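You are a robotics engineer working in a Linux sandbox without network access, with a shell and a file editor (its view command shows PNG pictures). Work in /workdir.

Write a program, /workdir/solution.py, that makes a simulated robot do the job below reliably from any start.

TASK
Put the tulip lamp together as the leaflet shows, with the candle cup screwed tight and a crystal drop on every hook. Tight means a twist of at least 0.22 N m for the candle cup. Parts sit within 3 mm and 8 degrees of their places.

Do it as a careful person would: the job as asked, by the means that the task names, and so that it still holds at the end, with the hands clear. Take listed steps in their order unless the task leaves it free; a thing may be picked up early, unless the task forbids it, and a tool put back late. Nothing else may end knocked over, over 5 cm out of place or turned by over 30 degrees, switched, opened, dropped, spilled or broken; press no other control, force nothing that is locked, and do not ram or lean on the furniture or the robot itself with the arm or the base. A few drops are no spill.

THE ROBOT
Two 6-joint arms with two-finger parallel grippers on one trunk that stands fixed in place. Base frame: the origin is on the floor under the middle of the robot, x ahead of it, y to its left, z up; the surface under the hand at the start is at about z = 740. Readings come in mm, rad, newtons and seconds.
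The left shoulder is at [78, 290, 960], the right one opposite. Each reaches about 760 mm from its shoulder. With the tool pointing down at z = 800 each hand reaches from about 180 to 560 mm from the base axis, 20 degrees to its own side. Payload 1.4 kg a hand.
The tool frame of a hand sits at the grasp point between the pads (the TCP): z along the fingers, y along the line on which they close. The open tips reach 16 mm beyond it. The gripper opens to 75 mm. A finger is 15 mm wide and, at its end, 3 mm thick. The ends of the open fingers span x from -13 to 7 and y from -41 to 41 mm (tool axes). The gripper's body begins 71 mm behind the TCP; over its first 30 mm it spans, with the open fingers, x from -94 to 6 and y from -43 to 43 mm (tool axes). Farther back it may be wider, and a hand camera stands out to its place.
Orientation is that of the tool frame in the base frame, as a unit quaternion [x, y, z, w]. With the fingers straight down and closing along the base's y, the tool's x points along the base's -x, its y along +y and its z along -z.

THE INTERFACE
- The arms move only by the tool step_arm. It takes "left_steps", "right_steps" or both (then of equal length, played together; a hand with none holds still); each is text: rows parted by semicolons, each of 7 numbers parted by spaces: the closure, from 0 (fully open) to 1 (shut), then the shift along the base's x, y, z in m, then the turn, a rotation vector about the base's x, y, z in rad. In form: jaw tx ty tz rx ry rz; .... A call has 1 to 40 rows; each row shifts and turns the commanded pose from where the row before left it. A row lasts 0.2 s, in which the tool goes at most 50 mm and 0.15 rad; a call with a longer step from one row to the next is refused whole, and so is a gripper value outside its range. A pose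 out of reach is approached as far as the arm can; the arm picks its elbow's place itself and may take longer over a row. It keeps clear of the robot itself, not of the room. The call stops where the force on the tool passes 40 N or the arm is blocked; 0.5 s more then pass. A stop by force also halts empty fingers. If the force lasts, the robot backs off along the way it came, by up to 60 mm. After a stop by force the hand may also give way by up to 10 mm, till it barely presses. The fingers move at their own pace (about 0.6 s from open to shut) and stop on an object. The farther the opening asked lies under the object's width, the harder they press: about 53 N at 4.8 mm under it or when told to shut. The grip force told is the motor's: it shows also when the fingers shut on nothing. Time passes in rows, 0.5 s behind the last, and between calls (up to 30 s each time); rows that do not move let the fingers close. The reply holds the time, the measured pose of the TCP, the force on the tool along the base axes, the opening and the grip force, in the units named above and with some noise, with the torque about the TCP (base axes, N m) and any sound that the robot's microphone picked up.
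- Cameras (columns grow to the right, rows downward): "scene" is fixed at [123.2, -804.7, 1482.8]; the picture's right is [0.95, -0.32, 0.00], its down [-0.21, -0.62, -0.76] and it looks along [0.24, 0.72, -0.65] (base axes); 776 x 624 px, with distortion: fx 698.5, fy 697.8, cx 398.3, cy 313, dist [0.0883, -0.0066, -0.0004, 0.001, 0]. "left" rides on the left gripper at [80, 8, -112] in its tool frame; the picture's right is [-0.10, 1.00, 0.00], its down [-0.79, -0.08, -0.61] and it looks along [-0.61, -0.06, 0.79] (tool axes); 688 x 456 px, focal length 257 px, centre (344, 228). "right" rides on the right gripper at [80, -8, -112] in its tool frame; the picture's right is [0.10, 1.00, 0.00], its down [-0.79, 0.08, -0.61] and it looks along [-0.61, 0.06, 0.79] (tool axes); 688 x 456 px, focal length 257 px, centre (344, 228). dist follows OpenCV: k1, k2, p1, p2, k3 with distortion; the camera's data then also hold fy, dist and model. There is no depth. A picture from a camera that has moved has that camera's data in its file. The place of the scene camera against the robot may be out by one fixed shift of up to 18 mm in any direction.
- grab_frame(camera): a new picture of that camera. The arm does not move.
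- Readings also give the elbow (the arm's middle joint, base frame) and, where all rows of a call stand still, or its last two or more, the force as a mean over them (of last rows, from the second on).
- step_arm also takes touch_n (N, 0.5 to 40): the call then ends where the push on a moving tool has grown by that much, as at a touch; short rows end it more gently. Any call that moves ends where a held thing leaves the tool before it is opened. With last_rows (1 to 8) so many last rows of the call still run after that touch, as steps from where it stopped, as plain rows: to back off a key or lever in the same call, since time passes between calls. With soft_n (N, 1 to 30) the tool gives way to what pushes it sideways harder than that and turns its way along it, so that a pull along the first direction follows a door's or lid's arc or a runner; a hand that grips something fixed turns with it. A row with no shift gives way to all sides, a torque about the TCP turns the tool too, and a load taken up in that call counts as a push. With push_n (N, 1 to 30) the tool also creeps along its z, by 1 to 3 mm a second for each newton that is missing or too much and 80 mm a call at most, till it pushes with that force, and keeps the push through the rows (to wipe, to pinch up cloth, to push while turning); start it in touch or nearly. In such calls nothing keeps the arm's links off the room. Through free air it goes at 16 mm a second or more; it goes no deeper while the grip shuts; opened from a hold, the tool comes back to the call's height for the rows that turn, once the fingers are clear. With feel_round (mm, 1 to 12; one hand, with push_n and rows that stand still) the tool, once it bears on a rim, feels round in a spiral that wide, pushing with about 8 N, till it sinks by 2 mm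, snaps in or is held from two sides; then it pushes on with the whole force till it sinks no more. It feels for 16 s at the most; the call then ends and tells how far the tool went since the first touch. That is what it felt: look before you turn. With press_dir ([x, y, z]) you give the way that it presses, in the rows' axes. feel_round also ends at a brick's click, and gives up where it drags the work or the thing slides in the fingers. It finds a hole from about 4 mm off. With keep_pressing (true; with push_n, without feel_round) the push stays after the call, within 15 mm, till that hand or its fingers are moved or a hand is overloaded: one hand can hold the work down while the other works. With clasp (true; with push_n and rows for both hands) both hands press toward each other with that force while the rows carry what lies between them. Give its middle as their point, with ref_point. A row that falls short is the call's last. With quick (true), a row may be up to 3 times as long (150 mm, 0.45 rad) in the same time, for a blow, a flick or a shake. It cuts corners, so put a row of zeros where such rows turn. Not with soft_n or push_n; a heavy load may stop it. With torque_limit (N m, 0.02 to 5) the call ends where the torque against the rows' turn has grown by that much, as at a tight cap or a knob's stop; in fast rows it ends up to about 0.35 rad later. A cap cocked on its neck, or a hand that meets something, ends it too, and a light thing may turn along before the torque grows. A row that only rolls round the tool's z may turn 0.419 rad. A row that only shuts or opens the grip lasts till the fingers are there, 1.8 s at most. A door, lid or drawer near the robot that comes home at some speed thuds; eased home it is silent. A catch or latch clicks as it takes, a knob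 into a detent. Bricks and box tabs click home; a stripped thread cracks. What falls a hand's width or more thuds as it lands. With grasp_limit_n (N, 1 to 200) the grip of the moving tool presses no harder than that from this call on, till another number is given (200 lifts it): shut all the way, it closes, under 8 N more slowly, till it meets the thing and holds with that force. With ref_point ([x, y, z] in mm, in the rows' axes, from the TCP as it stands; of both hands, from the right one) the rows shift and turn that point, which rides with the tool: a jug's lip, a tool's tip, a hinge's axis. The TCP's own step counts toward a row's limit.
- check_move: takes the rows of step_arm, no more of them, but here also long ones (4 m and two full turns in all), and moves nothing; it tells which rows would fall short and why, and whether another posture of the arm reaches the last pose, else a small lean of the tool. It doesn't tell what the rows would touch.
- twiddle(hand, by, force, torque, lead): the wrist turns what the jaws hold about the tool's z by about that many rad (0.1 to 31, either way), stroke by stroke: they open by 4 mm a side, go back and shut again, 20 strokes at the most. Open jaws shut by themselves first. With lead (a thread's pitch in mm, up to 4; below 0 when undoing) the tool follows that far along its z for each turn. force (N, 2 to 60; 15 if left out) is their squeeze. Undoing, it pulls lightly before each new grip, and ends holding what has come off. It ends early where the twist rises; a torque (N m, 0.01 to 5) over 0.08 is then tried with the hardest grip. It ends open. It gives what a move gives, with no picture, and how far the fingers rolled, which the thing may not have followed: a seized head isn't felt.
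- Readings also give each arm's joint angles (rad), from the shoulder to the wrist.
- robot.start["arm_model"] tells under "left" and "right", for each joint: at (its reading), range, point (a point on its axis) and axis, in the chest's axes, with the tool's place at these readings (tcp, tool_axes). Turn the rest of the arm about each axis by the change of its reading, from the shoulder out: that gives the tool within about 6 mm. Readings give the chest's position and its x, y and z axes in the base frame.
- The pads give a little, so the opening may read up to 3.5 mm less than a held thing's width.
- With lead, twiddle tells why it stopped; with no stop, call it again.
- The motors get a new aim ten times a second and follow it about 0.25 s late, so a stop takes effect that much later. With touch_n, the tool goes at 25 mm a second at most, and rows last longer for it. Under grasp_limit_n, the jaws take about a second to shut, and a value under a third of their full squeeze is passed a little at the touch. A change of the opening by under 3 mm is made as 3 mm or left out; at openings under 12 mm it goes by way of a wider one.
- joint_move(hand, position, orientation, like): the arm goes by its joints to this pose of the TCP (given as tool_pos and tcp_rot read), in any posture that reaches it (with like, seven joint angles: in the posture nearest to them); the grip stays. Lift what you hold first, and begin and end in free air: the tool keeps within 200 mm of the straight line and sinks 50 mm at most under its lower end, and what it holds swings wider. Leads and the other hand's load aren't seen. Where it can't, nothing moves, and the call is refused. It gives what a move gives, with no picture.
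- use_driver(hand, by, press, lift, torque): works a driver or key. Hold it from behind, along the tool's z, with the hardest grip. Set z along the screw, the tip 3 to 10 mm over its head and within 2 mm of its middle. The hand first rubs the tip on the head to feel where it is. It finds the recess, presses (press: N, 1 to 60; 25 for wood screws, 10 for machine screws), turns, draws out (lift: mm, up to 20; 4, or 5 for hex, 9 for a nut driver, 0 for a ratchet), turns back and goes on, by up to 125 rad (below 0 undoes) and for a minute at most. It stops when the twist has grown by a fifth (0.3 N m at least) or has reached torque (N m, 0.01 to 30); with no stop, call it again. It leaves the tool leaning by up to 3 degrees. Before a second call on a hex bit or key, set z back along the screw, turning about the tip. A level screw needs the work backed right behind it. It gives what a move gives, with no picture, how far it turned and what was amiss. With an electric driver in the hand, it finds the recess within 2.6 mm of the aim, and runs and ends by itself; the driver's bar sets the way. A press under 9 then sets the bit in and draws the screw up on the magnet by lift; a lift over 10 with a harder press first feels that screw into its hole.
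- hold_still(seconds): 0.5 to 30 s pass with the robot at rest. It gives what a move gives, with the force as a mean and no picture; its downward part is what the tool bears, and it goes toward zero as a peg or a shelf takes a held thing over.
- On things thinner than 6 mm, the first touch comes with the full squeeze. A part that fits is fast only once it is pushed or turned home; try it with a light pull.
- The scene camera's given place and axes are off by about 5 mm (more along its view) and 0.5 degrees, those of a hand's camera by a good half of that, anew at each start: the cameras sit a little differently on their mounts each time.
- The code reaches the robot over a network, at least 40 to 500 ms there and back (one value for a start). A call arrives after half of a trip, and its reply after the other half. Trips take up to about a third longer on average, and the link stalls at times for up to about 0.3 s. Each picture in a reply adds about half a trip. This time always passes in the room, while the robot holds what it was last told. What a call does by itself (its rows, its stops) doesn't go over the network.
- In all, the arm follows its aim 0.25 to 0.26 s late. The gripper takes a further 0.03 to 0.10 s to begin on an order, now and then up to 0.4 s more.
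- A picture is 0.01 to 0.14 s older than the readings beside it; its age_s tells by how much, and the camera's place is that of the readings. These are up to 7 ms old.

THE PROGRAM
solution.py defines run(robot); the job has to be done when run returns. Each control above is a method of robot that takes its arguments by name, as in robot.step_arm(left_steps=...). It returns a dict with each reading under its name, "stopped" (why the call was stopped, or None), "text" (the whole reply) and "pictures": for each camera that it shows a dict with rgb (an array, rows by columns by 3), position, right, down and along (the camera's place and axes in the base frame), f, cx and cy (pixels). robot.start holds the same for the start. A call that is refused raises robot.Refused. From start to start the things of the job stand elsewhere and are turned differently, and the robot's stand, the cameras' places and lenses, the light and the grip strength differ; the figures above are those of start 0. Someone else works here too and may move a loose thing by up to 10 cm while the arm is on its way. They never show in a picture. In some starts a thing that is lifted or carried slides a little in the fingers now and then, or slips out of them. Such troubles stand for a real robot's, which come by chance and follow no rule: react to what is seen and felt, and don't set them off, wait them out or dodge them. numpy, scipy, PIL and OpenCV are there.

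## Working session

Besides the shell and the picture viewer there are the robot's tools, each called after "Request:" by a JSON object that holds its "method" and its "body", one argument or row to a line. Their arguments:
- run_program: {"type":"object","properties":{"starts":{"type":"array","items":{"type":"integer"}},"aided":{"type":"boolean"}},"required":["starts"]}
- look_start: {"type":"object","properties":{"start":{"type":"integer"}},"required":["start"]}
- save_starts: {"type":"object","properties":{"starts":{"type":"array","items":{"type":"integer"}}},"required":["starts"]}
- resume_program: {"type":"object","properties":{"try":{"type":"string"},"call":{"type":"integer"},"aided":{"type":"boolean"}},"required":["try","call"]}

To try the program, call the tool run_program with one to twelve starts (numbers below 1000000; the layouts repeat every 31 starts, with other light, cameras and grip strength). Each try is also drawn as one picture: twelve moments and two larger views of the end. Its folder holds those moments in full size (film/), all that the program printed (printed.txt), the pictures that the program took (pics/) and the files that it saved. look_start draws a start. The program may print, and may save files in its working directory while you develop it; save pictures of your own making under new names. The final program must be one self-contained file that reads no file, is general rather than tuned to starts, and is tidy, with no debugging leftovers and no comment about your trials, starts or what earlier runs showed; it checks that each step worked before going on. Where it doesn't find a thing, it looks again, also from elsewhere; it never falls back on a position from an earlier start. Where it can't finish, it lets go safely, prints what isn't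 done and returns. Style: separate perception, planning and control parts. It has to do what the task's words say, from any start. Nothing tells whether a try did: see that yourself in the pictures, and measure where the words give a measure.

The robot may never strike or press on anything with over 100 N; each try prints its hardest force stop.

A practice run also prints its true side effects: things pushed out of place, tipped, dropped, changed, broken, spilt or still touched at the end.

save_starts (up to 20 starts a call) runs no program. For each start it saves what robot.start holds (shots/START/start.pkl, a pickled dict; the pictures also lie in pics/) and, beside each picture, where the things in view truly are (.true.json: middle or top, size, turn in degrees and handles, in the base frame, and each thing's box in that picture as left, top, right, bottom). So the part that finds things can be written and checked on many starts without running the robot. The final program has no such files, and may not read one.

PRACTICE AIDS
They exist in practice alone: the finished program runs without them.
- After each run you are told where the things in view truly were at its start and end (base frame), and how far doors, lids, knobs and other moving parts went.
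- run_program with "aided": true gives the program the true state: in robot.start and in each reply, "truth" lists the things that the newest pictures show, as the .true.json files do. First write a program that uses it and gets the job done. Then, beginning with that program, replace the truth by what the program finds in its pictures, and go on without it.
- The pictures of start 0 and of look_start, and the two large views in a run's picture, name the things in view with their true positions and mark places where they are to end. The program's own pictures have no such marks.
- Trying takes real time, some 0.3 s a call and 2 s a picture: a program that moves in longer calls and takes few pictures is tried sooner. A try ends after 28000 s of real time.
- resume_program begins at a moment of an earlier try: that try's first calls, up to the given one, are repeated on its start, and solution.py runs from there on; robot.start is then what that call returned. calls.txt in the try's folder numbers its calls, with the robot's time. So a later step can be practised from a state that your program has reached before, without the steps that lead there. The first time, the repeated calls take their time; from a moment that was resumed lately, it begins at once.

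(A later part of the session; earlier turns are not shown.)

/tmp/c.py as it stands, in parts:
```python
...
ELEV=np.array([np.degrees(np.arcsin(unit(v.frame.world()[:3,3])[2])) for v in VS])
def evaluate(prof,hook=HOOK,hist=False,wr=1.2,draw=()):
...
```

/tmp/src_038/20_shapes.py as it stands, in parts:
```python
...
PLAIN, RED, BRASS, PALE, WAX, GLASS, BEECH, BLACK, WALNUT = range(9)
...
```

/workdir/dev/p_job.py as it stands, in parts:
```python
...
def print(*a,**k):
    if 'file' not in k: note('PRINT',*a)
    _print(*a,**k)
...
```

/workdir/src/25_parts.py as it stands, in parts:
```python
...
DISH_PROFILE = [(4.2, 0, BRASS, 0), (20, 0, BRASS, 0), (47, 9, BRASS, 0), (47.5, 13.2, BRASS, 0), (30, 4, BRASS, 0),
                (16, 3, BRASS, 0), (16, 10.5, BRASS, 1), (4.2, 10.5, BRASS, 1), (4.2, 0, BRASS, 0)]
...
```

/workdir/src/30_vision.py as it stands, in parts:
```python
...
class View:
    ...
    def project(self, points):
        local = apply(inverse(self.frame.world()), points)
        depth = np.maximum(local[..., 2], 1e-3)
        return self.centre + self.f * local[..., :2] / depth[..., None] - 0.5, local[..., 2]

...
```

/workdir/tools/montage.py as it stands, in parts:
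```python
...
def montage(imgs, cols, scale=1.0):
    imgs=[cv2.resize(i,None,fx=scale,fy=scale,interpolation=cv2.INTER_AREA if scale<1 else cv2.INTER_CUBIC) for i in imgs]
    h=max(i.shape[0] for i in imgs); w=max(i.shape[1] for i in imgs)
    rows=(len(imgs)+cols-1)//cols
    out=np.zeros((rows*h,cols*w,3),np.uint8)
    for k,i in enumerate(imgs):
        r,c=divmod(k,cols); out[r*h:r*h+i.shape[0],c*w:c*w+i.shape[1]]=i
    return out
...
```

```bash
cd /workdir && cat src/80_job.py && cat src/40_world.py
```

```text
# ======================================================================
# The job
# ======================================================================

class Assembly(Worker):
    """The steps of the leaflet."""

    HOVER = 7.0
    TRIES = [(0, 0, 0)] * 2 + [2.2 * level(k * np.pi / 2) for k in (0, 2, 1, 3)]       # how far off the axis to aim
    TIGHT, AMPLY_TIGHT = 0.33, 0.45     # N m over the wrist's own friction; 0.22 is asked for

    def on_axis(self, height, turn=0.0):
        return self.place.pose("foot") @ upright(0, 0, turn, height)

    def set_foot(self):
        if self.place.holder("foot"):
            self.put_aside(self.place.holder("foot"))
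        spot = self.planner.lamp_spot()
        if spot is None:
            raise Trouble("there is no place to build the lamp")
        if np.linalg.norm(spot - self.place.pose("foot")[:3, 3]) > 20:
            errand = self.planner.onto_table("foot", spot)
            self.set_down(errand, self.pick_up(errand))

    def situation(self, hand):
        """Where two opposite points of the lamp are, and where on its part a hand holds."""
        return np.vstack([apply(self.place.pose("foot"), [(50, 0, 0), (-50, 0, 0)]), inverse(hand.held.frame.local())[:3, 3]])

    def look_at_lamp(self, hand, planned):
        """Look with both cameras; the situation must still be about the one planned for."""
        support = self.look(self.place.hands, "foot")
        *moved, slid = np.linalg.norm(self.situation(hand) - planned, axis=1)
        if not support["foot"].sure(self.evidence) or max(moved) > 15:
            raise Trouble("the lamp has been moved")
        if support[hand.held.name].doubtful() or slid > 10:
            raise Trouble(f"the {hand.held.name} doesn't sit in the hand as it should")

    # ---- parts that go on the lamp's axis

    def fit(self, name):
        """Put a part on the lamp and see that it sits there."""
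        place, seat = self.place, THREAD_START if name == "cup" else SEATS[name]
        if not self.sits(name, seat):
            hand, turn = self.bring(name)
            self.enter(name, hand, turn)
            for depth in (2, 14):                               # the arm is soft: against friction it has to aim lower
                self.reach(hand, self.tool_with(hand, self.on_axis(seat - depth, turn)), speed=50.0, free=False)
                if place.pose(name)[2, 3] < TABLE_Z + seat + 8:
                    break
            self.let_go(hand, "foot", (1, 1, 3, 0.02, 0.02, 0.05))
            if not (self.sees(name) and self.sits(name, seat)):
                raise Trouble(f"the {name} doesn't sit in its place")

    def sits(self, name, seat):
        T = inverse(self.on_axis(seat)) @ self.place.pose(name)
        return (name in self.place.carried_by("foot") and np.hypot(*T[:2, 3]) < 3 and -5 < T[2, 3] < 3.5
                and lean(T) < 6 * DEG)

    def bring(self, name):
        """Take a part and hold it over the lamp, watched by the other hand. Returns the hand and the part's turn."""
        self.make_handy(name)
        hand = self.pick_up(self.planner.onto_lamp(name))
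        way = self.carry(self.planner.onto_lamp(name), hand)
        self.watch(hand, [self.on_axis(ENTRIES[name] + z)[:3, 3] for z in (-25, -5, 10, 30)], way)
        return hand, heading((inverse(self.place.pose("foot")) @ way.goal)[:, 0])

    def enter(self, name, hand, turn):
        """Line a held part up with the lamp's axis and lower it a little past the entry."""
        place, planned, entry = self.place, self.situation(hand), ENTRIES[name]
        self.look_at_lamp(hand, planned)
        for aside in self.TRIES:
            heights = [z + self.HOVER for z in (TOPS[name], entry) if TABLE_Z + z < place.pose(name)[2, 3]]
            self.reach(hand, *(self.tool_with(hand, self.on_axis(z, turn)) for z in heights + [entry + self.HOVER]), speed=50.0)
            for _ in range(3):
                self.look_at_lamp(hand, planned)
                before, sinking = hand.q, hand.point_jacobian(place.pose(name)[:3, 3])[:, 1]
                self.trim(hand, hand.held.frame.local()[:3, 3], apply(self.on_axis(entry), aside), unit(sinking), 0.5)
                if np.abs(hand.q - before).max() < 0.004:
                    break
            grip, sink = hand.held.frame.local(), (entry - 8 + TABLE_Z - place.pose(name)[2, 3]) / sinking[2]
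            self.motion.follow(hand, [hand.q + [0, sink, 0, 0, 0, 0]], 20.0, free=False)
            if self.has_entered(name, hand, planned, grip):
                return
            self.reach(hand, self.tool_with(hand, self.on_axis(entry - 14, turn)), speed=20.0, free=False)
            if self.has_entered(name, hand, planned, grip):
                return
        raise Trouble(f"the {name} doesn't go on")

    def has_entered(self, name, hand, planned, grip):
        """Whether a part is past the entry. The socket hides the candle's end, so its depth is told by the hand's way."""
        self.look_at_lamp(hand, planned)
        entry = inverse(self.on_axis(ENTRIES[name]))
        seen, felt = ((entry @ T)[:3, 3] for T in (self.place.pose(name), hand.tool() @ grip))
        return (felt if name == "candle" else seen)[2] < -3.5 and np.hypot(*seen[:2]) < 5

    # ---- turning the cup

    def get_round_cup(self, angle):
        """Bring a hand to the cup to turn it. Returns the hand, the turn it is at and the stroke it can make."""
        place = self.place
        for _ in range(3):
            plan = self.planner.turning(angle)
            if plan is None:
                raise Trouble("no hand can turn the cup")
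            hand, hold, start, stroke = plan
            tools = [on_cup(place.pose("cup"), hold, turn) for turn in np.linspace(start, start - stroke, 5)]
            if self.approach("foot", Pick(hand, hold, inverse(place.pose("foot")) @ tools[0]), tools[1:]):
                return hand, start, stroke
        raise Trouble("the lamp keeps being moved")

    def swing(self, hand, start, end, speed=300.0, free=False):
        """Take the hand round the cup from one turn to another."""
        T = self.place.pose("cup")
        turns = np.linspace(start, end, int(abs(end - start) / 0.1) + 2)[1:]
        self.reach(hand, *(on_cup(T, hand.hold, turn) for turn in turns), speed=speed, free=free)

    def grip_cup(self, hand):
        self.motion.jaws(hand, 0)
        if not hand.grips():
            raise Trouble("the fingers missed the cup")

    def release_cup(self, hand, turned_by):
        """Open the fingers and see how the lamp stands. Returns how far it has turned more than expected."""
        place, expected = self.place, self.place.pose("foot") @ upright(0, 0, turned_by, 0)
        dragged = upright(*apply(hand.tool() @ inverse(hand.hold.tool), CUP_GRIP * UP)[:2], heading(expected[:, 0]))
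        self.motion.jaws(hand, hand.hold.opening)
        views = [place.view(hand)]
        T = place.best_pose("foot", [expected, dragged], standing(5, 0.1), views)[0]
        place.stand("foot", place.best_turn("foot", T, views)[0], 2.0)
        place.loosen("cup", (0, 0, 1, 0, 0, 0))
        if not place.refine(views, (5, 3, 2))["foot"].sure():
            raise Trouble("the lamp isn't where the fingers left it")
        return wrap(heading(place.pose("foot")[:, 0]) - heading(expected[:, 0]))

    def screw_cup(self):
        """Run the cup down till the lamp turns along; then bear down on it and tighten it."""
        hand, start, stroke = self.get_round_cup(210 * DEG)
        end, twists = start - stroke, []
        for count in range(int(12 * np.pi / stroke)):
            if count:
                self.swing(hand, end, start, free=True)
            self.grip_cup(hand)
            self.swing(hand, start, end)
            twists.append(self.motion.twist(hand))
            dragged = abs(self.release_cup(hand, 0.0)) > 10 * DEG
            if (dragged or twists[-1] > np.median(twists) + 0.09) and count * stroke > 3 * np.pi:
                self.swing(hand, end, start - stroke / 4, free=True)
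                if self.tighten(hand, start - stroke / 4, end, min(np.median(twists), 0.15)):
                    self.withdraw(hand, 40)
                    return
        raise Trouble("the cup doesn't get tight")

    def tighten(self, hand, start, end, friction):
        self.grip_cup(hand)
        turns, twist = np.arange(start, end, -8 * DEG), 0.0
        for k, (before, after) in enumerate(zip(turns, turns[1:])):
            if k in (0, 5):
                self.motion.bear_down(hand, 18 if k == 0 else 26)
            self.swing(hand, before, after, speed=100.0)
            twist = max(twist, self.motion.twist(hand) - friction)
            if twist > self.AMPLY_TIGHT:
                break
        self.motion.bear_down(hand, 0)
        self.release_cup(hand, 0.0)
        return twist > self.TIGHT

    def turn_lamp(self, angle):
        """Turn the whole lamp clockwise, the way that tightens the cup."""
        while angle > 12 * DEG:
            hand, start, stroke = self.get_round_cup(angle)
            self.grip_cup(hand)
            self.swing(hand, start, start - stroke, speed=100.0)
            self.release_cup(hand, -stroke)
            self.withdraw(hand, 40)
            angle -= stroke

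    # ---- drops

    def hang(self, name):
        """Hang a drop on a free hook and see that it hangs there."""
        place, planner = self.place, self.planner
        if name in place.carried_by("dish"):
            return
        if not place.holder(name):
            self.make_handy(name)
            self.turn_lamp(planner.turn_for(name))
        hand = self.pick_up(planner.onto_hook(name, map(place.hook, place.free_hooks())))
        way = self.carry(planner.onto_hook(name, map(place.hook, place.free_hooks())), hand)
        number, planned, (valley, tip) = place.hook_near(way.goal), self.situation(hand), HOOK[1:]
        attitude = (inverse(place.hook(number)) @ way.goal)[:3, :3]

        def eye_at(point):
            return self.tool_with(hand, at_hook(place.hook(number), attitude, point))
        self.watch(hand, apply(place.hook(number), [(r, 0, z) for r, z in (valley, tip, tip + (8, 0), valley - (0, 25))]), way)
        self.look_at_lamp(hand, planned)
        self.reach(hand, eye_at(tip + (7, 1)), speed=40.0)
        self.look_at_lamp(hand, planned)
        eye, hook = apply(hand.held.frame.local(), EYE_HEIGHT * UP), place.hook(number)
        self.trim(hand, eye, apply(hook, (tip[0], 0, tip[1])), hook[:3, 0], 1.2)
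        self.reach(hand, eye_at(tip + (-3, -1)), eye_at(valley + (0.5, 1)), speed=25.0)
        self.look_at_lamp(hand, planned)
        if not place.is_threaded(name):
            raise Trouble(f"the {name} has missed its hook")
        self.reach(hand, eye_at(valley - (0, EYE_PLAY)), speed=25.0)
        self.let_go(hand, "dish", loose(2, 0.05))
        place.hang(name, number, heading(attitude[:, 0]))
        support = self.look(place.hands, name)
        if not convincing(name, place.pose(name), support[name]):
            raise Trouble(f"the {name} doesn't hang on its hook")
        for other in place.carried_by("dish"):
            if support[other].total > 80 and support[other].share() < 0.33:
                self.seek(other)

    # ---- the whole

    def steps(self):
        """Each step's words, what does it, and the thing that it is about."""
        yield "look over the table", self.survey, None
        yield "stand the foot", self.set_foot, "foot"
        for name in ("stem", "dish", "cup"):
            yield f"put the {name} on", partial(self.fit, name), name
        yield "screw the cup tight", self.screw_cup, "cup"
        while self.place.unhung():
            name = self.planner.next_drop()[0]
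            yield "hang the drops", partial(self.hang, name), name
        for name in ("candle", "shade"):
            yield f"put the {name} in", partial(self.fit, name), name

    def recover(self, name, keep_hold):
        """After a step went wrong, get the hands free and find the lamp and the step's things again."""
        place = self.place
        self.back_out()
        for each in dict.fromkeys(self.handled + [name, "foot"]) if name else ():
            hand = place.holder(each)
            if hand is None:
                self.seek(each)
            elif not (self.sees(each) and each == name and keep_hold):
                self.put_aside(hand)

    def persist(self, step, name, attempts=8):
        """Do a step, starting it anew if it goes wrong. Returns whether it got done."""
        self.handled = []
        for attempt in range(attempts):
            self.evidence = max(0.4 - 0.05 * attempt, 0.28)
            try:
                if attempt:
                    self.recover(name, keep_hold=attempt % 3 > 0)
                step()
                return True
            except (Trouble, self.motion.robot.Refused) as trouble:
                print(f"Trouble: {trouble}")
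        return False

    def leave(self):
        """End with empty hands, clear of everything."""
        self.back_out()
        for hand in self.place.hands:
            if hand.held:
                self.put_aside(hand)
        for hand in self.place.hands:
            self.park(hand)


def run(robot):
    assembly = Assembly(robot)
    for words, step, name in assembly.steps():
        if not assembly.persist(step, name):
            print(f"Not done: {words}, and all that comes after it in the leaflet.")
            break
    else:
        print("The lamp is together.")
    assembly.persist(assembly.leave, None, 2)
# ======================================================================
# Perception: the state of the workplace
# ======================================================================

def standing(shift, turn=0.0):
    """The spread of a thing that stands on the table."""
    return (shift, shift, 0, 0, 0, turn)


def lying(shift):
    """The spread of a thing that lies on the table, in axes that stand under it."""
    return (shift, shift, 1.5, 0.06, 0.06, 0.2)


def loose(shift, turn):
    return (shift,) * 3 + (turn,) * 3


def best_supported(fits):
    """The best of some (pose, support) pairs."""
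    return max(fits, key=lambda fit: fit[1].weight(), default=(None, Support(0, 0)))


def convincing(name, T, support):
    """Whether a thing that was searched for is really there. The many edges of a drop often meet others by chance."""
    if kind_of(name) == "drop":
        return support.found > 0.45 * support.total + 15
    return support.found >= 15 and support.share() > (0.4 if rest_tilt(name, T) else 0.33)


def at_hook(hook, attitude, eye=HOOK[1] - (0, EYE_PLAY)):
    """The pose of a drop whose eye is at this (r, z) in a hook's frame."""
    return hook @ pose((eye[0], 0, eye[1]), attitude) @ pose(-EYE_HEIGHT * UP)


def frozen(item):
    """A copy of a body or view that no fit moves."""
    item = copy(item)
    item.frame = Frame(item.frame.world())
    if isinstance(item, View):
        item.screens = [frozen(screen) for screen in item.screens]
< truncated lines 314-320 >
...s and the things."""

    LANDMARKS = ("foot", "dish", "stem", "cup", "shade", "candle")
    DRIFT = 0.03                # the share of its prior spread that each unknown regains per look

    def __init__(self, robot):
        self.robot = robot
        self.hands = [Hand(name, robot.start) for name in HANDS]
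        self.scene_camera = Frame(camera_pose(robot.start["pictures"]["scene"]), loose(12, 0.012))
        self.belief = Belief()
        self.things = {}
        self.table = None
        self.failed_approaches = []     # hands and poses at which they got no hold

    def other(self, hand):
        return self.hands[1 - self.hands.index(hand)]

    def pose(self, name):
        return self.things[name].frame.world()

    def carried_by(self, name):
        """The names of the things that rest on this one."""
        return [body.name for body in self.things.values() if body.frame.parent is self.things[name].frame]

    def family(self, name):
        """The names of a thing and of all that it bears."""
        names = [name]
        for each in names:
            names += self.carried_by(each) if each in self.things else []
        return names

    def holder(self, name):
        return next((hand for hand in self.hands if hand.held and hand.held.name == name), None)

    def hook(self, number, turn=0.0):
        """A hook's pose, which lies on the dish's axis with x along the hook."""
        return self.pose("dish") @ upright(0, 0, number * 60 * DEG + turn, 0)

    def hook_near(self, drop):
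        return round(heading(apply(inverse(self.pose("dish")) @ drop, EYE_HEIGHT * UP)) / DEG / 60) % 6

    def is_threaded(self, name):
        """Whether a hook passes through a drop's eye."""
        T = self.pose(name)
        r, side, z = apply(inverse(self.hook(self.hook_near(T))) @ T, EYE_HEIGHT * UP)
        return r < HOOK[2, 0] - 2 and np.hypot(side, z - np.interp(r, *HOOK.T)) < EYE_PLAY + 1

    def unhung(self):
        return [name for name in self.things if kind_of(name) == "drop" and name not in self.carried_by("dish")]

    def free_hooks(self, but_for=None):
        return sorted(set(range(6)) - {self.hook_near(self.pose(name)) for name in self.carried_by("dish") if name != but_for})

    def free_holes(self, but_for=None):
        taken = [self.things[name].frame.local()[:3, 3] for name in self.carried_by("rack") if name != but_for]
        return [pose(hole) for hole in RACK_HOLES if all(np.linalg.norm(each - hole) > 20 for each in taken)]

    def imagined(self):
        """A copy in which things can be moved about at will."""
        place, frames = copy(self), {body.frame: copy(body.frame) for body in self.things.values()}
        for frame in frames.values():
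            frame.parent = frames.get(frame.parent, frame.parent)
        place.things = {name: Body(name, body.shape, frames[body.frame]) for name, body in self.things.items()}
        return place

    # ---- what rests on what

    def stand(self, name, T, doubt=25.0):
        """Enter a thing as standing or lying on the table about there."""
        if rest_tilt(name, T):
            self.attach(name, None, T, lying(doubt), pose(apply(T, SHAPES[kind_of(name)].middle)))
        else:
            spread = standing(doubt, 0.2 if name in ("dish", "rack", "leaflet", "block", "foot") else 0)
            self.attach(name, None, upright(T[0, 3], T[1, 3], heading(T[:, 0])), spread)

    def attach(self, name, parent, local, spread, axes=None):
        body = self.things.setdefault(name, Body(name, SHAPES[kind_of(name)], Frame(local)))
        body.frame.seat(local, spread, parent, axes)

    def hang(self, name, number, turn):
        """Enter a drop as hanging on a hook."""
        local = at_hook(upright(0, 0, number * 60 * DEG, 0), rotation(UP * turn))
        self.attach(name, self.things["dish"].frame, local, (2, 2, 2, 0.05, 0.05, 0.2))

    def loosen(self, name, spread, axes=None):
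        """Allow for a thing having shifted on what carries it."""
        frame = self.things[name].frame
        frame.seat(frame.local(), spread, frame.parent, axes)

    def unsettle(self):
        """Allow for held things sliding in the fingers, and for fallen ones rolling."""
        for name, body in self.things.items():
            if self.holder(name):
                swings = (0.008,) * 3 if kind_of(name) == "drop" else (0.015, 0.04, 0.015)
                self.loosen(name, (1.5, 0.4, 1.5) + swings, np.eye(4))
            elif body.frame.parent is None and rest_tilt(name, self.pose(name)):
                self.stand(name, self.pose(name), 4.0)

    # ---- pictures

    def view(self, hand=None, picture=None):
        """A picture from a hand's camera, or from the scene camera, with what may hide things in it."""
        camera = hand.name if hand else "scene"
        picture = picture or self.robot.grab_frame(camera=camera)["pictures"][camera]
        view = View(picture, hand.calibration.camera_frame(hand.frame.parent) if hand else self.scene_camera)
        view.screens = [Body("trunk", shape, Frame(T), fitted=False) for shape, T in TRUNK_SCREENS]
        for each in self.hands:
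            view.screens += each.screens() + ([] if each is hand else each.link_screens())
        return view

    def _commit(self, fit):
        lasting = [self.scene_camera.unknowns] + [body.frame.unknowns for body in self.things.values()]
        fit.commit(lasting + [unknowns for hand in self.hands for unknowns in hand.calibration.lasting()])
        self.belief.covariance += self.DRIFT ** 2 * np.eye(len(self.belief.covariance))

    def gauge_camera(self, hand, view):
        """Learn how a hand's camera sits on its mount from the edges of the fingers."""
        view = copy(view)
        view.screens = []
        fingers = Body(hand.name, finger_borders(hand.opening), Frame(np.eye(4), loose(0.2, 0), view.frame.parent))
        self._commit(Fit([view], [fingers], self.belief).run((10, 6, 3, 2)))

    def refine(self, views, reaches=(9, 5, 3, 2)):
        """Fit everything to these views, but for things that aren't where they should be.

        Returns the support of each thing together with what it bears, and that of the hooks.
        """
        bodies = [copy(body) for body in self.things.values()]
        fit = Fit(views, bodies, self.belief).run(reaches)
        own, hooks = {body.name: fit.support(body) for body in bodies}, fit.hook_support()

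        def whole(name):
            return Support(*np.sum([own[each] for each in self.family(name)], axis=0))
        astray = [each for name in own if whole(name).doubtful() for each in self.family(name)]
        if astray:
            fit.undo()
            for body in bodies:
                body.fitted = body.name not in astray
            fit = Fit(views, bodies, self.belief).run(reaches)
            own.update({body.name: fit.support(body) for body in bodies if body.fitted})
        self._commit(fit)
        return dict({name: whole(name) for name in own}, hooks=hooks)

    def best_pose(self, name, poses, spread, views, axes=None, by_hooks=False):
        """Of the fits of a thing and what it bears that begin at these poses, the pose and support of the best."""
        views = [frozen(view) for view in views]
        others = [frozen(body) for body in self.things.values() if body.name not in self.family(name)]
        results = []
        for T in poses:
            frame = Frame(T, spread, axes=axes)
            bodies = [Body(name, SHAPES[kind_of(name)], frame)] + [
                Body(each, self.things[each].shape, Frame(inverse(self.pose(name)) @ self.pose(each), parent=frame))
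                for each in self.family(name)[1:]]
            fit = Fit(views, bodies + others).run((14, 7, 3, 2))
            results.append((frame.world(), fit.hook_support() if by_hooks else fit.support(*bodies)))
        return best_supported(results)

    def best_turn(self, name, T, views):
        """The pose near this one, of the dish or of the lamp, at which the hooks show best, and their support."""
        poses = [T @ upright(0, 0, turn * DEG, 0) for turn in range(-25, 30, 10)]
        return self.best_pose(name, poses, standing(3, 0.1), views, by_hooks=True)

    # ---- finding things on the table

    def find(self, name, views, near, tilt, z=TABLE_Z):
        """The likeliest pose of a thing that rests at this tilt, anywhere or near a place, with its support."""
        kind = kind_of(name)
        grid = (Grid((170, -660), (1060, 660), 6.0 if tilt else 8.0, z) if near is None
                else Grid(near[:2] - 130, near[:2] + 130, 4.0, z))
        others = [body for body in self.things.values() if body.name not in self.family(name)]
        poses = [seen.pose for seen in find_on_table(views, kind, grid, self.table, others, 12, tilt)]
        if tilt and poses:
            spins = [upright(0, 0, spin * DEG, 0) for spin in ((0, 45, 90, 135) if kind == "drop" else (0,))]
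            tries = [T @ upright(0, 0, turn, 0) @ resting(kind, tilt) @ spin for T in poses[:2] for turn in (0, np.pi) for spin in spins]
            return self.best_pose(name, tries, lying(25), views, poses[0])
        if name in self.things and name in ("foot", "rack"):
            old, period = heading(self.pose(name)[:, 0]), LOOKS[name].period
            poses = [upright(*T[:2, 3], old + (wrap(heading(T[:, 0]) - old, period) if period else 0)) for T in poses]
        if kind in ("leaflet", "block"):
            return self.best_pose(name, [T @ upright(0, 0, turn, 0) for T in poses[:4] for turn in (0, -0.13, 0.13)],
                                  standing(25, 0.2), views)
        return self.best_pose(name, poses[:2], standing(25, 0.2), views)

    def search(self, name, views, near=None, tilts=(0,), rival=Support(0, 0)):
        """Look for a thing that rests on the table at one of these tilts, and enter it if it shows better than a rival."""
        levels = [TABLE_Z] + [TABLE_Z + RACK_HEIGHT] * (kind_of(name) == "drop")
        T, support = best_supported(self.find(name, views, near, tilt, z) for tilt in tilts for z in levels)
        if not convincing(name, T, support) or support.share() < rival.share() + 0.08:
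            return False
        self.stand(name, self.best_turn(name, T, views)[0] if "dish" in self.family(name) else T, 8.0)
        return True

    def seats(self, name):
        """The poses, on each thing that can bear it, in which a part may be."""
        if kind_of(name) != "drop":
            turn = heading((inverse(self.pose("foot")) @ self.pose(name))[:, 0])
            return {"foot": [upright(0, 0, turn, z) for z in np.arange(SEATS[name], ENTRIES[name], 7)]} if name in SEATS else {}
        holes = [hole @ rotated for hole in self.free_holes(name) for rotated in
                 [upright(0, 0, spin * DEG, 0) for spin in (0, 45, 90, 135)]
                 + [pose(R=rotation(0.22 * level(k * np.pi / 2))) for k in range(4)]]
        return {"rack": holes, "dish": [at_hook(upright(0, 0, k * 60 * DEG, 0), np.eye(3)) for k in self.free_hooks(name)]}

    def relocate(self, name, views, near=None):
        """Look for a thing wherever it may have got to, and enter it where it shows best."""
        rival = Support(0, 0)
        for parent, poses in self.seats(name).items():
            T, support = self.best_pose(name, [self.pose(parent) @ each for each in poses], (2, 2, 3, 0.1, 0.1, 0.3), views)
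            if support.sure() and convincing(name, T, support) and support.weight() > rival.weight():
                self.attach(name, self.things[parent].frame, inverse(self.pose(parent)) @ T, loose(1.5, 0.03))
                rival = support
        return self.search(name, views, near, [0] * (name in LOOKS) + FALLEN.get(kind_of(name), []), rival) or rival.sure()

    def strays(self, support, wanted=None):
        """The things on the table that are missing from their places, or that bear a wanted thing which isn't seen well."""
        return [name for name, body in self.things.items() if body.frame.parent is None
                and (support[name].doubtful() or wanted in self.family(name) and not support[wanted].sure())]

    def search_turn(self, views, before):
        """If the lamp's hooks show badly, look for a turn at which they do far better, and enter it."""
        if "dish" not in self.family("foot") or before.total < 50 or before.share() > 0.45:
            return False
        T, support = self.best_turn("foot", self.pose("foot"), views)
        if support.found < 25 or support.share() < before.share() + 0.3:
            return False
        self.stand("foot", T, 2.0)
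        return True

    def search_in_hand(self, hand, views, before):
        """Look for a held thing that may have slid or swung in the fingers."""
        name, tool = hand.held.name, hand.tool()
        slips = [(0, 0, sink) for sink in range(0, 36, 7)] + [(0, 0.2, 2), (0, -0.2, 2), (0.13, 0, 0), (-0.13, 0, 0)]
        poses = [shifted(turned(self.pose(name), tool[:3, :3] @ (roll, swing, 0), tool[:3, 3]), -sink * UP)
                 for roll, swing, sink in slips]
        T, support = self.best_pose(name, poses, (4, 0.6, 4, 0.08, 0.15, 0.04), views, tool)
        if not support.sure() or support.share() < before.share() + 0.1:
            return False
        self.attach(name, hand.frame, inverse(tool) @ T, loose(1.0, 0.02))
        return True

    def _align(self, views):
        """Move the cameras till the sightings of each landmark fall on one place."""
        grid, matches = Grid((170, -660), (900, 660), 8.0), []
        for kind in self.LANDMARKS:
            sightings = find_on_table(views, kind, grid, self.table, self.things.values(), 45)
            if len(sightings) >= 2:
                self.stand(kind, sightings[0].pose)
                middle = np.tile(SHAPES[kind].middle * UP, (2, 1))
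                matches += [Match(view, self.things[kind], middle, np.eye(2), view.project(apply(T, middle))[0],
                                  np.full(2, 0.15 * score ** 2)) for view, T, score in sightings]
        fit = Fit(views, list(self.things.values()), self.belief)
        fit.matches = matches
        for scale in (20, 12, 8, 5, 3, 2, 2):
            fit.step(scale)
        return fit.run((7, 4, 2))

    def survey(self, views):
        """Find the things, and how the arms and cameras are off, from views all over the table."""
        self.things, self.table = {}, TableTop(views)
        aligned = self._align(views)
        self.things, self.table = {}, TableTop(views)
        for kind in LOOKS:
            self.search(kind, views)
        self.enter_drops()
        self._commit(Fit(views, list(self.things.values()), self.belief, aligned).run((5, 3, 2)))

    def enter_drops(self):
        if "rack" in self.things:
            for k, hole in enumerate(RACK_HOLES):
                self.attach(f"drop {k + 1}", self.things["rack"].frame, pose(hole), (0.7, 0.7, 0, 0.02, 0.02, 0.05))
```

```bash
cd /workdir && cat /tmp/di.py > /tmp/c.py && cat >> /tmp/c.py <<'EOF'
print(len(VS), np.round(ELEV))
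evaluate(DISH_PROFILE,hist=True)
EOF
time python3 /tmp/c.py; sed -n 1,120p src/20_shapes.py
```

```text
29 [15. 15. 14. 14. 15. 17. 24. 17. 25. 33. 32. 41. 42. 52. 51. 62. 61. 44. 14. 56. 14. 34. 13. 66. 13. 57. 13. 33. 13.]
z -0.0  xy 0.7 low 0.48 high 0.67 min 0.36 hooks 0.63
low
   (20, 0) 99 [1 1 2 3 3 5 3 5 4]
   (47, 9) 516 [13 20 13  8 10  5  3  3  1]
   (47.5, 13.2) 1342 [ 0  1  2  7 28 31  8  2  1]
   (16, 10.5) 615 [ 0  1 26 10 10  1  0  1  0]
   (4.2, 10.5) 152 [ 0  0  2  1 15 24 24  5  1]
high
   (47, 9) 643 [15 22 13 12  7  2  1  0  0]
   (47.5, 13.2) 1052 [ 1  5 12 14 24 25 14  2  1]
   (16, 10.5) 669 [ 2  1  2  5 57  5  0  0  0]
   (4.2, 10.5) 154 [ 0  0  0 16 70  5  1  1  1]
# ======================================================================
# Shapes: what the parts look like and which room they take
# ======================================================================

PLAIN, RED, BRASS, PALE, WAX, GLASS, BEECH, BLACK, WALNUT = range(9)

# Points on an outline, with its direction there, a vector toward its outer side, the
# materials on both sides and, for a wire, its radius.
Outline = namedtuple("Outline", "point along out inner outer radius")


def outline(point, along, out, inner, outer=PLAIN, radius=0.0):
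    n = len(point)
    return Outline(point, np.broadcast_to(along, (n, 3)), np.broadcast_to(out, (n, 3)),
                   np.broadcast_to(inner, n), np.broadcast_to(outer, n), np.broadcast_to(radius, n))


def joined(outlines):
    outlines = list(outlines) or [outline(np.zeros((0, 3)), UP, UP, PLAIN)]
    return Outline(*(np.concatenate(field) for field in zip(*outlines)))


def chosen(lines, which):
    return Outline(*(field[which] for field in lines))


def spread(lengths, spacing):
    """Sample pieces of these lengths: for each sample its piece, and its share of the way."""
    counts = np.maximum(np.round(np.asarray(lengths) / spacing), 1).astype(int)
    piece = np.repeat(np.arange(len(counts)), counts)
    return piece, (np.arange(len(piece)) - (np.cumsum(counts) - counts)[piece] + 0.5) / counts[piece]


class Lathe:
    """A body of revolution round z.

    The profile runs counter-clockwise in the (r, z) plane. Its rows are (r, z, material of the
    band that begins there, whether that circle shows as a line).
    """

    def __init__(self, rows):
        rows = np.array(rows, float)
        self.r, self.z = rows[:, 0], rows[:, 1]
        self.material, self.crease = rows[:-1, 2].astype(int), rows[:, 3] > 0
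        self.dr, self.dz = np.diff(self.r), np.diff(self.z)
        self.length = np.hypot(self.dr, self.dz)
        self.nr, self.nz = self.dz / self.length, -self.dr / self.length

    def outline(self, eye, spacing):
        return joined([self._flanks(eye, spacing), self._circles(eye, spacing)])

    def _flanks(self, eye, spacing):
        """The straight lines where the bands turn away from the eye."""
        with np.errstate(all="ignore"):
            cosine = (self.r[:-1] - self.nz * (eye[2] - self.z[:-1]) / self.nr) / np.hypot(*eye[:2])
        bands = np.flatnonzero((np.abs(cosine) < 1) & (self.nr > 0) & (self.length > spacing / 2))
        piece, share = spread(self.length[bands], spacing)
        k, share = np.tile(bands[piece], 2), np.tile(share, 2)
        angle = heading(eye) + np.repeat([1, -1], len(piece)) * np.arccos(cosine[k])
        radial = np.c_[np.cos(angle), np.sin(angle), 0 * angle]

        def mix(r, z):
            return radial * r[:, None] + UP * z[:, None]
        return outline(mix(self.r[k] + share * self.dr[k], self.z[k] + share * self.dz[k]),
                       mix(self.dr[k], self.dz[k]), mix(self.nr[k], self.nz[k]), self.material[k])

    def _circles(self, eye, spacing):
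        """The arcs between two bands that bound the picture of the body or show as lines."""
        corners = 1 + np.flatnonzero(self.r[1:-1] > 0)
        piece, share = spread(2 * np.pi * self.r[corners], spacing)
        b = corners[piece]
        a = b - 1
        radial = np.c_[np.cos(2 * np.pi * share), np.sin(2 * np.pi * share), 0 * share]

        def mix(r, z):
            return radial * r[:, None] + UP * z[:, None]
        point = mix(self.r[b], self.z[b])
        sight = unit(eye - point)
        normal_a, normal_b = mix(self.nr[a], self.nz[a]), mix(self.nr[b], self.nz[b])
        sees_a, sees_b = (normal_a * sight).sum(1) > 0, (normal_b * sight).sum(1) > 0
        rim = (sees_a != sees_b) & (self.dr[a] * self.dz[b] - self.dz[a] * self.dr[b] > 0)
        line = sees_a & sees_b & self.crease[b]
        out = np.where(rim[:, None], normal_a + normal_b, mix(self.dr[b], self.dz[b]))
        lines = outline(point, np.cross(UP, radial), out, np.where(sees_a, self.material[a], self.material[b]),
                        np.where(rim, PLAIN, self.material[b]))
        return chosen(lines, rim | line)

    def hides(self, eye, points):
        ray = (points - eye)[:, None, :]
        reach = 1 - 1.5 / np.linalg.norm(ray, axis=2)
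        dz = np.where(np.abs(self.dz) < 0.02, 0.02, self.dz)
        slope = self.dr / dz
        r0, r1 = self.r[:-1] + slope * (eye[2] - self.z[:-1]) - 0.1, slope * ray[..., 2]
        a = ray[..., 0] ** 2 + ray[..., 1] ** 2 - r1 ** 2
        b = ray[..., 0] * eye[0] + ray[..., 1] * eye[1] - r0 * r1
        c = eye[0] ** 2 + eye[1] ** 2 - r0 ** 2
        hidden = np.zeros(len(points), bool)
        with np.errstate(all="ignore"):
            root = np.sqrt(b * b - a * c)
            for t in ((-b - root) / a, (-b + root) / a):
                share = (eye[2] + t * ray[..., 2] - self.z[:-1]) / dz
                hidden |= ((t > 0) & (t < reach) & (share >= 0) & (share <= 1)).any(1)
        return hidden

    def distance(self, points):
        """The signed distance of points from the surface."""
        r = np.hypot(points[:, 0], points[:, 1])[:, None] - self.r[:-1]
        z = points[:, 2:] - self.z[:-1]
        share = np.clip((r * self.dr + z * self.dz) / self.length ** 2, 0, 1)
        gap = np.hypot(r - share * self.dr, z - share * self.dz).min(1)
        with np.errstate(all="ignore"):
            crossings = (((z >= 0) != (z >= self.dz)) & (r < z * self.dr / self.dz)).sum(1)
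        return np.where(crossings % 2 == 1, -gap, gap)

    def cloud(self, spacing):
        piece, share = spread(self.length, spacing)
        r = np.r_[self.r[piece] + share * self.dr[piece], self.r.max()]
        z = np.r_[self.z[piece] + share * self.dz[piece], self.z[self.r.argmax()]]
        ring, share = spread(2 * np.pi * r, spacing)
        return np.c_[r[ring] * np.cos(2 * np.pi * share), r[ring] * np.sin(2 * np.pi * share), z[ring]]
real	0m1.846s
user	0m1.732s
sys	0m0.307s
```

```bash
cd /workdir && cat /tmp/di.py > /tmp/c.py && cat >> /tmp/c.py <<'EOF'
ims=[]
for k in (0,5,9,13,22,23):
    v=VS[k]; px,d=v.project(np.array([[0,0,6.]]))
    z=min(8,d[0]*6.2/v.f)
    im=cv2.resize(np.uint8(np.clip(v.rgb*1.2,0,255))[...,::-1],None,fx=z,fy=z,interpolation=cv2.INTER_CUBIC)
    ims.append(np.ascontiguousarray(cv2.getRectSubPix(im,(1000,460),tuple(map(float,(px[0]+.5)*z-.5)))[::-1,::-1])); print(k,d,z,ELEV[k])
cv2.imwrite('/workdir/view/m.png',montage(ims,2,1))
EOF
time python3 /tmp/c.py
```

```text
0 [149.16] 3.6039544890084256 15.008042983350904
5 [213.18] 5.150854389648268 17.31145283208154
9 [160.85] 3.886591844811687 33.00544358346715
13 [154.1] 3.723293452134588 52.47856114833243
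22 [220.19] 5.320282555203266 12.737054871487471
23 [197.59] 4.774188034201594 65.85110994404299
real	0m1.436s
user	0m1.338s
sys	0m0.316s
```

View /workdir/view/m.png

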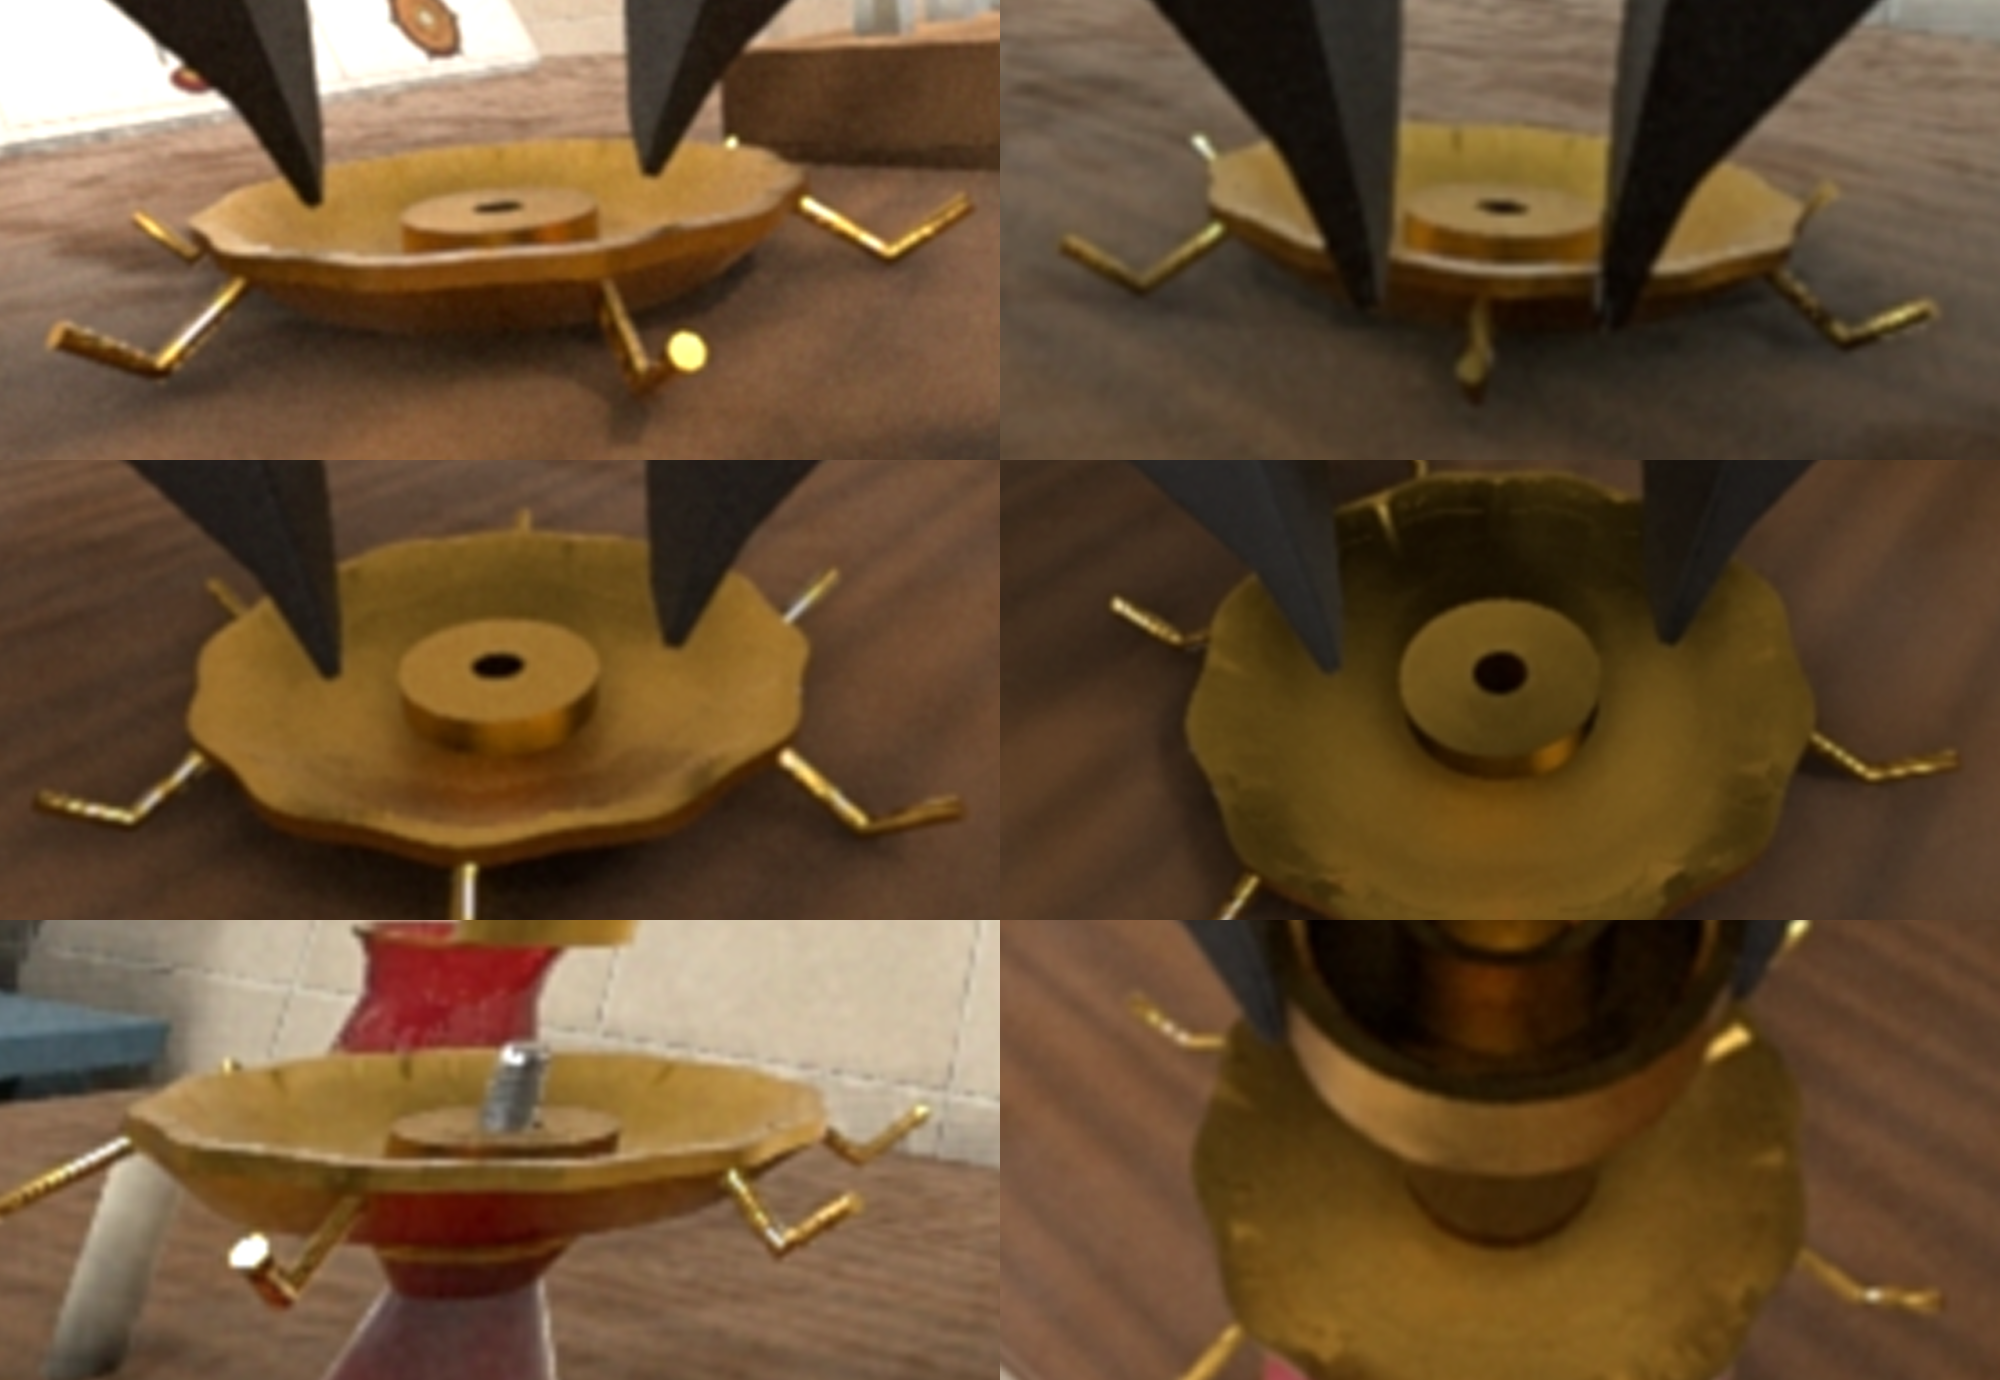

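```bash
cd /workdir && cat /tmp/di.py > /tmp/c.py && cat >> /tmp/c.py <<'EOF'
import io,contextlib
def prof(p):
    r0,r1,z1,rl,zl,rt,zt,rh,zh=p[:9]
    return [(4.2,0,BRASS,0),(r0,0,BRASS,0),(r1,z1,BRASS,0),(rl,zl,BRASS,0),(rt,zt,BRASS,0),(30,4,BRASS,0),(rh,3,BRASS,0),(rh,zh,BRASS,1),(4.2,zh,BRASS,1),(4.2,0,BRASS,0)]
def score(p):
    with contextlib.redirect_stdout(io.StringIO()):
        o=evaluate(prof(p),np.array(p[9:15]).reshape(3,2),wr=p[15])
    return o[:,2].mean()+0.2*np.sort(o[:,2])[:6].mean()-0.02*abs(o[:,0].mean())
p=np.array([22,36,3.5,46.5,10.5,47.3,13.2,16,10.2,49.5,7.8,58.8,3.9,70.5,12.0,1.2])
best=score(p); print(best)
import time; t0=time.time()
for step in (1.0,0.5,0.25):
  for rep in range(2):
    for k in range(len(p)):
        for s in (1,-1):
            ok=False
            while True:
                q=p.copy(); q[k]+=s*step*(2 if k in(0,1) else .3 if k==15 else 1)
                v=score(q)
                if v>best+5e-4: p,best,ok=q,v,True
                else: break
            if ok: break
    print(step,round(best,3),np.round(p,2).tolist(),round(time.time()-t0),flush=True)
evaluate(prof(p),np.array(p[9:15]).reshape(3,2),wr=p[15],hist=True)
evaluate(prof(p))
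EOF
time python3 /tmp/c.py
```

```text
0.7113784786541244
1.0 0.832 [20.0, 38.0, 3.5, 46.5, 10.5, 47.3, 14.2, 16.0, 10.2, 49.5, 7.8, 58.8, 1.9, 70.5, 10.0, 1.2] 15
1.0 0.84 [20.0, 38.0, 3.5, 46.5, 10.5, 47.3, 14.2, 16.0, 10.2, 49.5, 8.8, 58.8, 1.9, 68.5, 10.0, 0.9] 29
0.5 0.845 [20.0, 38.0, 3.5, 46.0, 10.5, 47.3, 14.2, 16.0, 10.2, 49.5, 8.3, 58.8, 1.9, 68.5, 10.0, 0.9] 42
0.5 0.845 [20.0, 38.0, 3.5, 46.0, 10.5, 47.3, 14.2, 16.0, 10.2, 49.5, 8.3, 58.8, 1.9, 68.5, 10.0, 0.9] 54
0.25 0.845 [20.0, 38.0, 3.5, 46.0, 10.5, 47.3, 14.2, 16.0, 10.2, 49.5, 8.3, 58.8, 1.9, 68.5, 10.0, 0.9] 66
0.25 0.845 [20.0, 38.0, 3.5, 46.0, 10.5, 47.3, 14.2, 16.0, 10.2, 49.5, 8.3, 58.8, 1.9, 68.5, 10.0, 0.9] 78
z -0.4  xy 0.5 low 0.68 high 0.77 min 0.61 hooks 0.86
low
   (np.float64(38.0), np.float64(3.5)) 468 [ 5  6  7 10 15 13  1  1  1]
   (np.float64(46.0), np.float64(10.5)) 125 [ 0  0  2 15 23 22 14  3  1]
   (np.float64(47.3), np.float64(14.2)) 1408 [ 0  0  4 19 41 14  2  0  0]
   (np.float64(16.0), np.float64(10.2)) 611 [ 2  0  0  1 43  6  1  0  0]
   (4.2, np.float64(10.2)) 153 [ 1  0  0  3 48  3  1  9  1]
high
   (np.float64(38.0), np.float64(3.5)) 31 [ 3  0  0 32 32 24  3  2  0]
   (np.float64(46.0), np.float64(10.5)) 366 [ 0  2  4 20 24 20 18  9  0]
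   (np.float64(47.3), np.float64(14.2)) 1274 [ 1  4 17 23 24 22  6  1  0]
   (np.float64(16.0), np.float64(10.2)) 669 [ 2  1  2  2 62  4  0  0  0]
   (4.2, np.float64(10.2)) 152 [ 0  0  0 16 73  3  0  1  1]
z -0.4  xy 0.4 low 0.63 high 0.74 min 0.54 hooks 0.71
real	1m20.886s
user	1m20.798s
sys	0m0.264s
```

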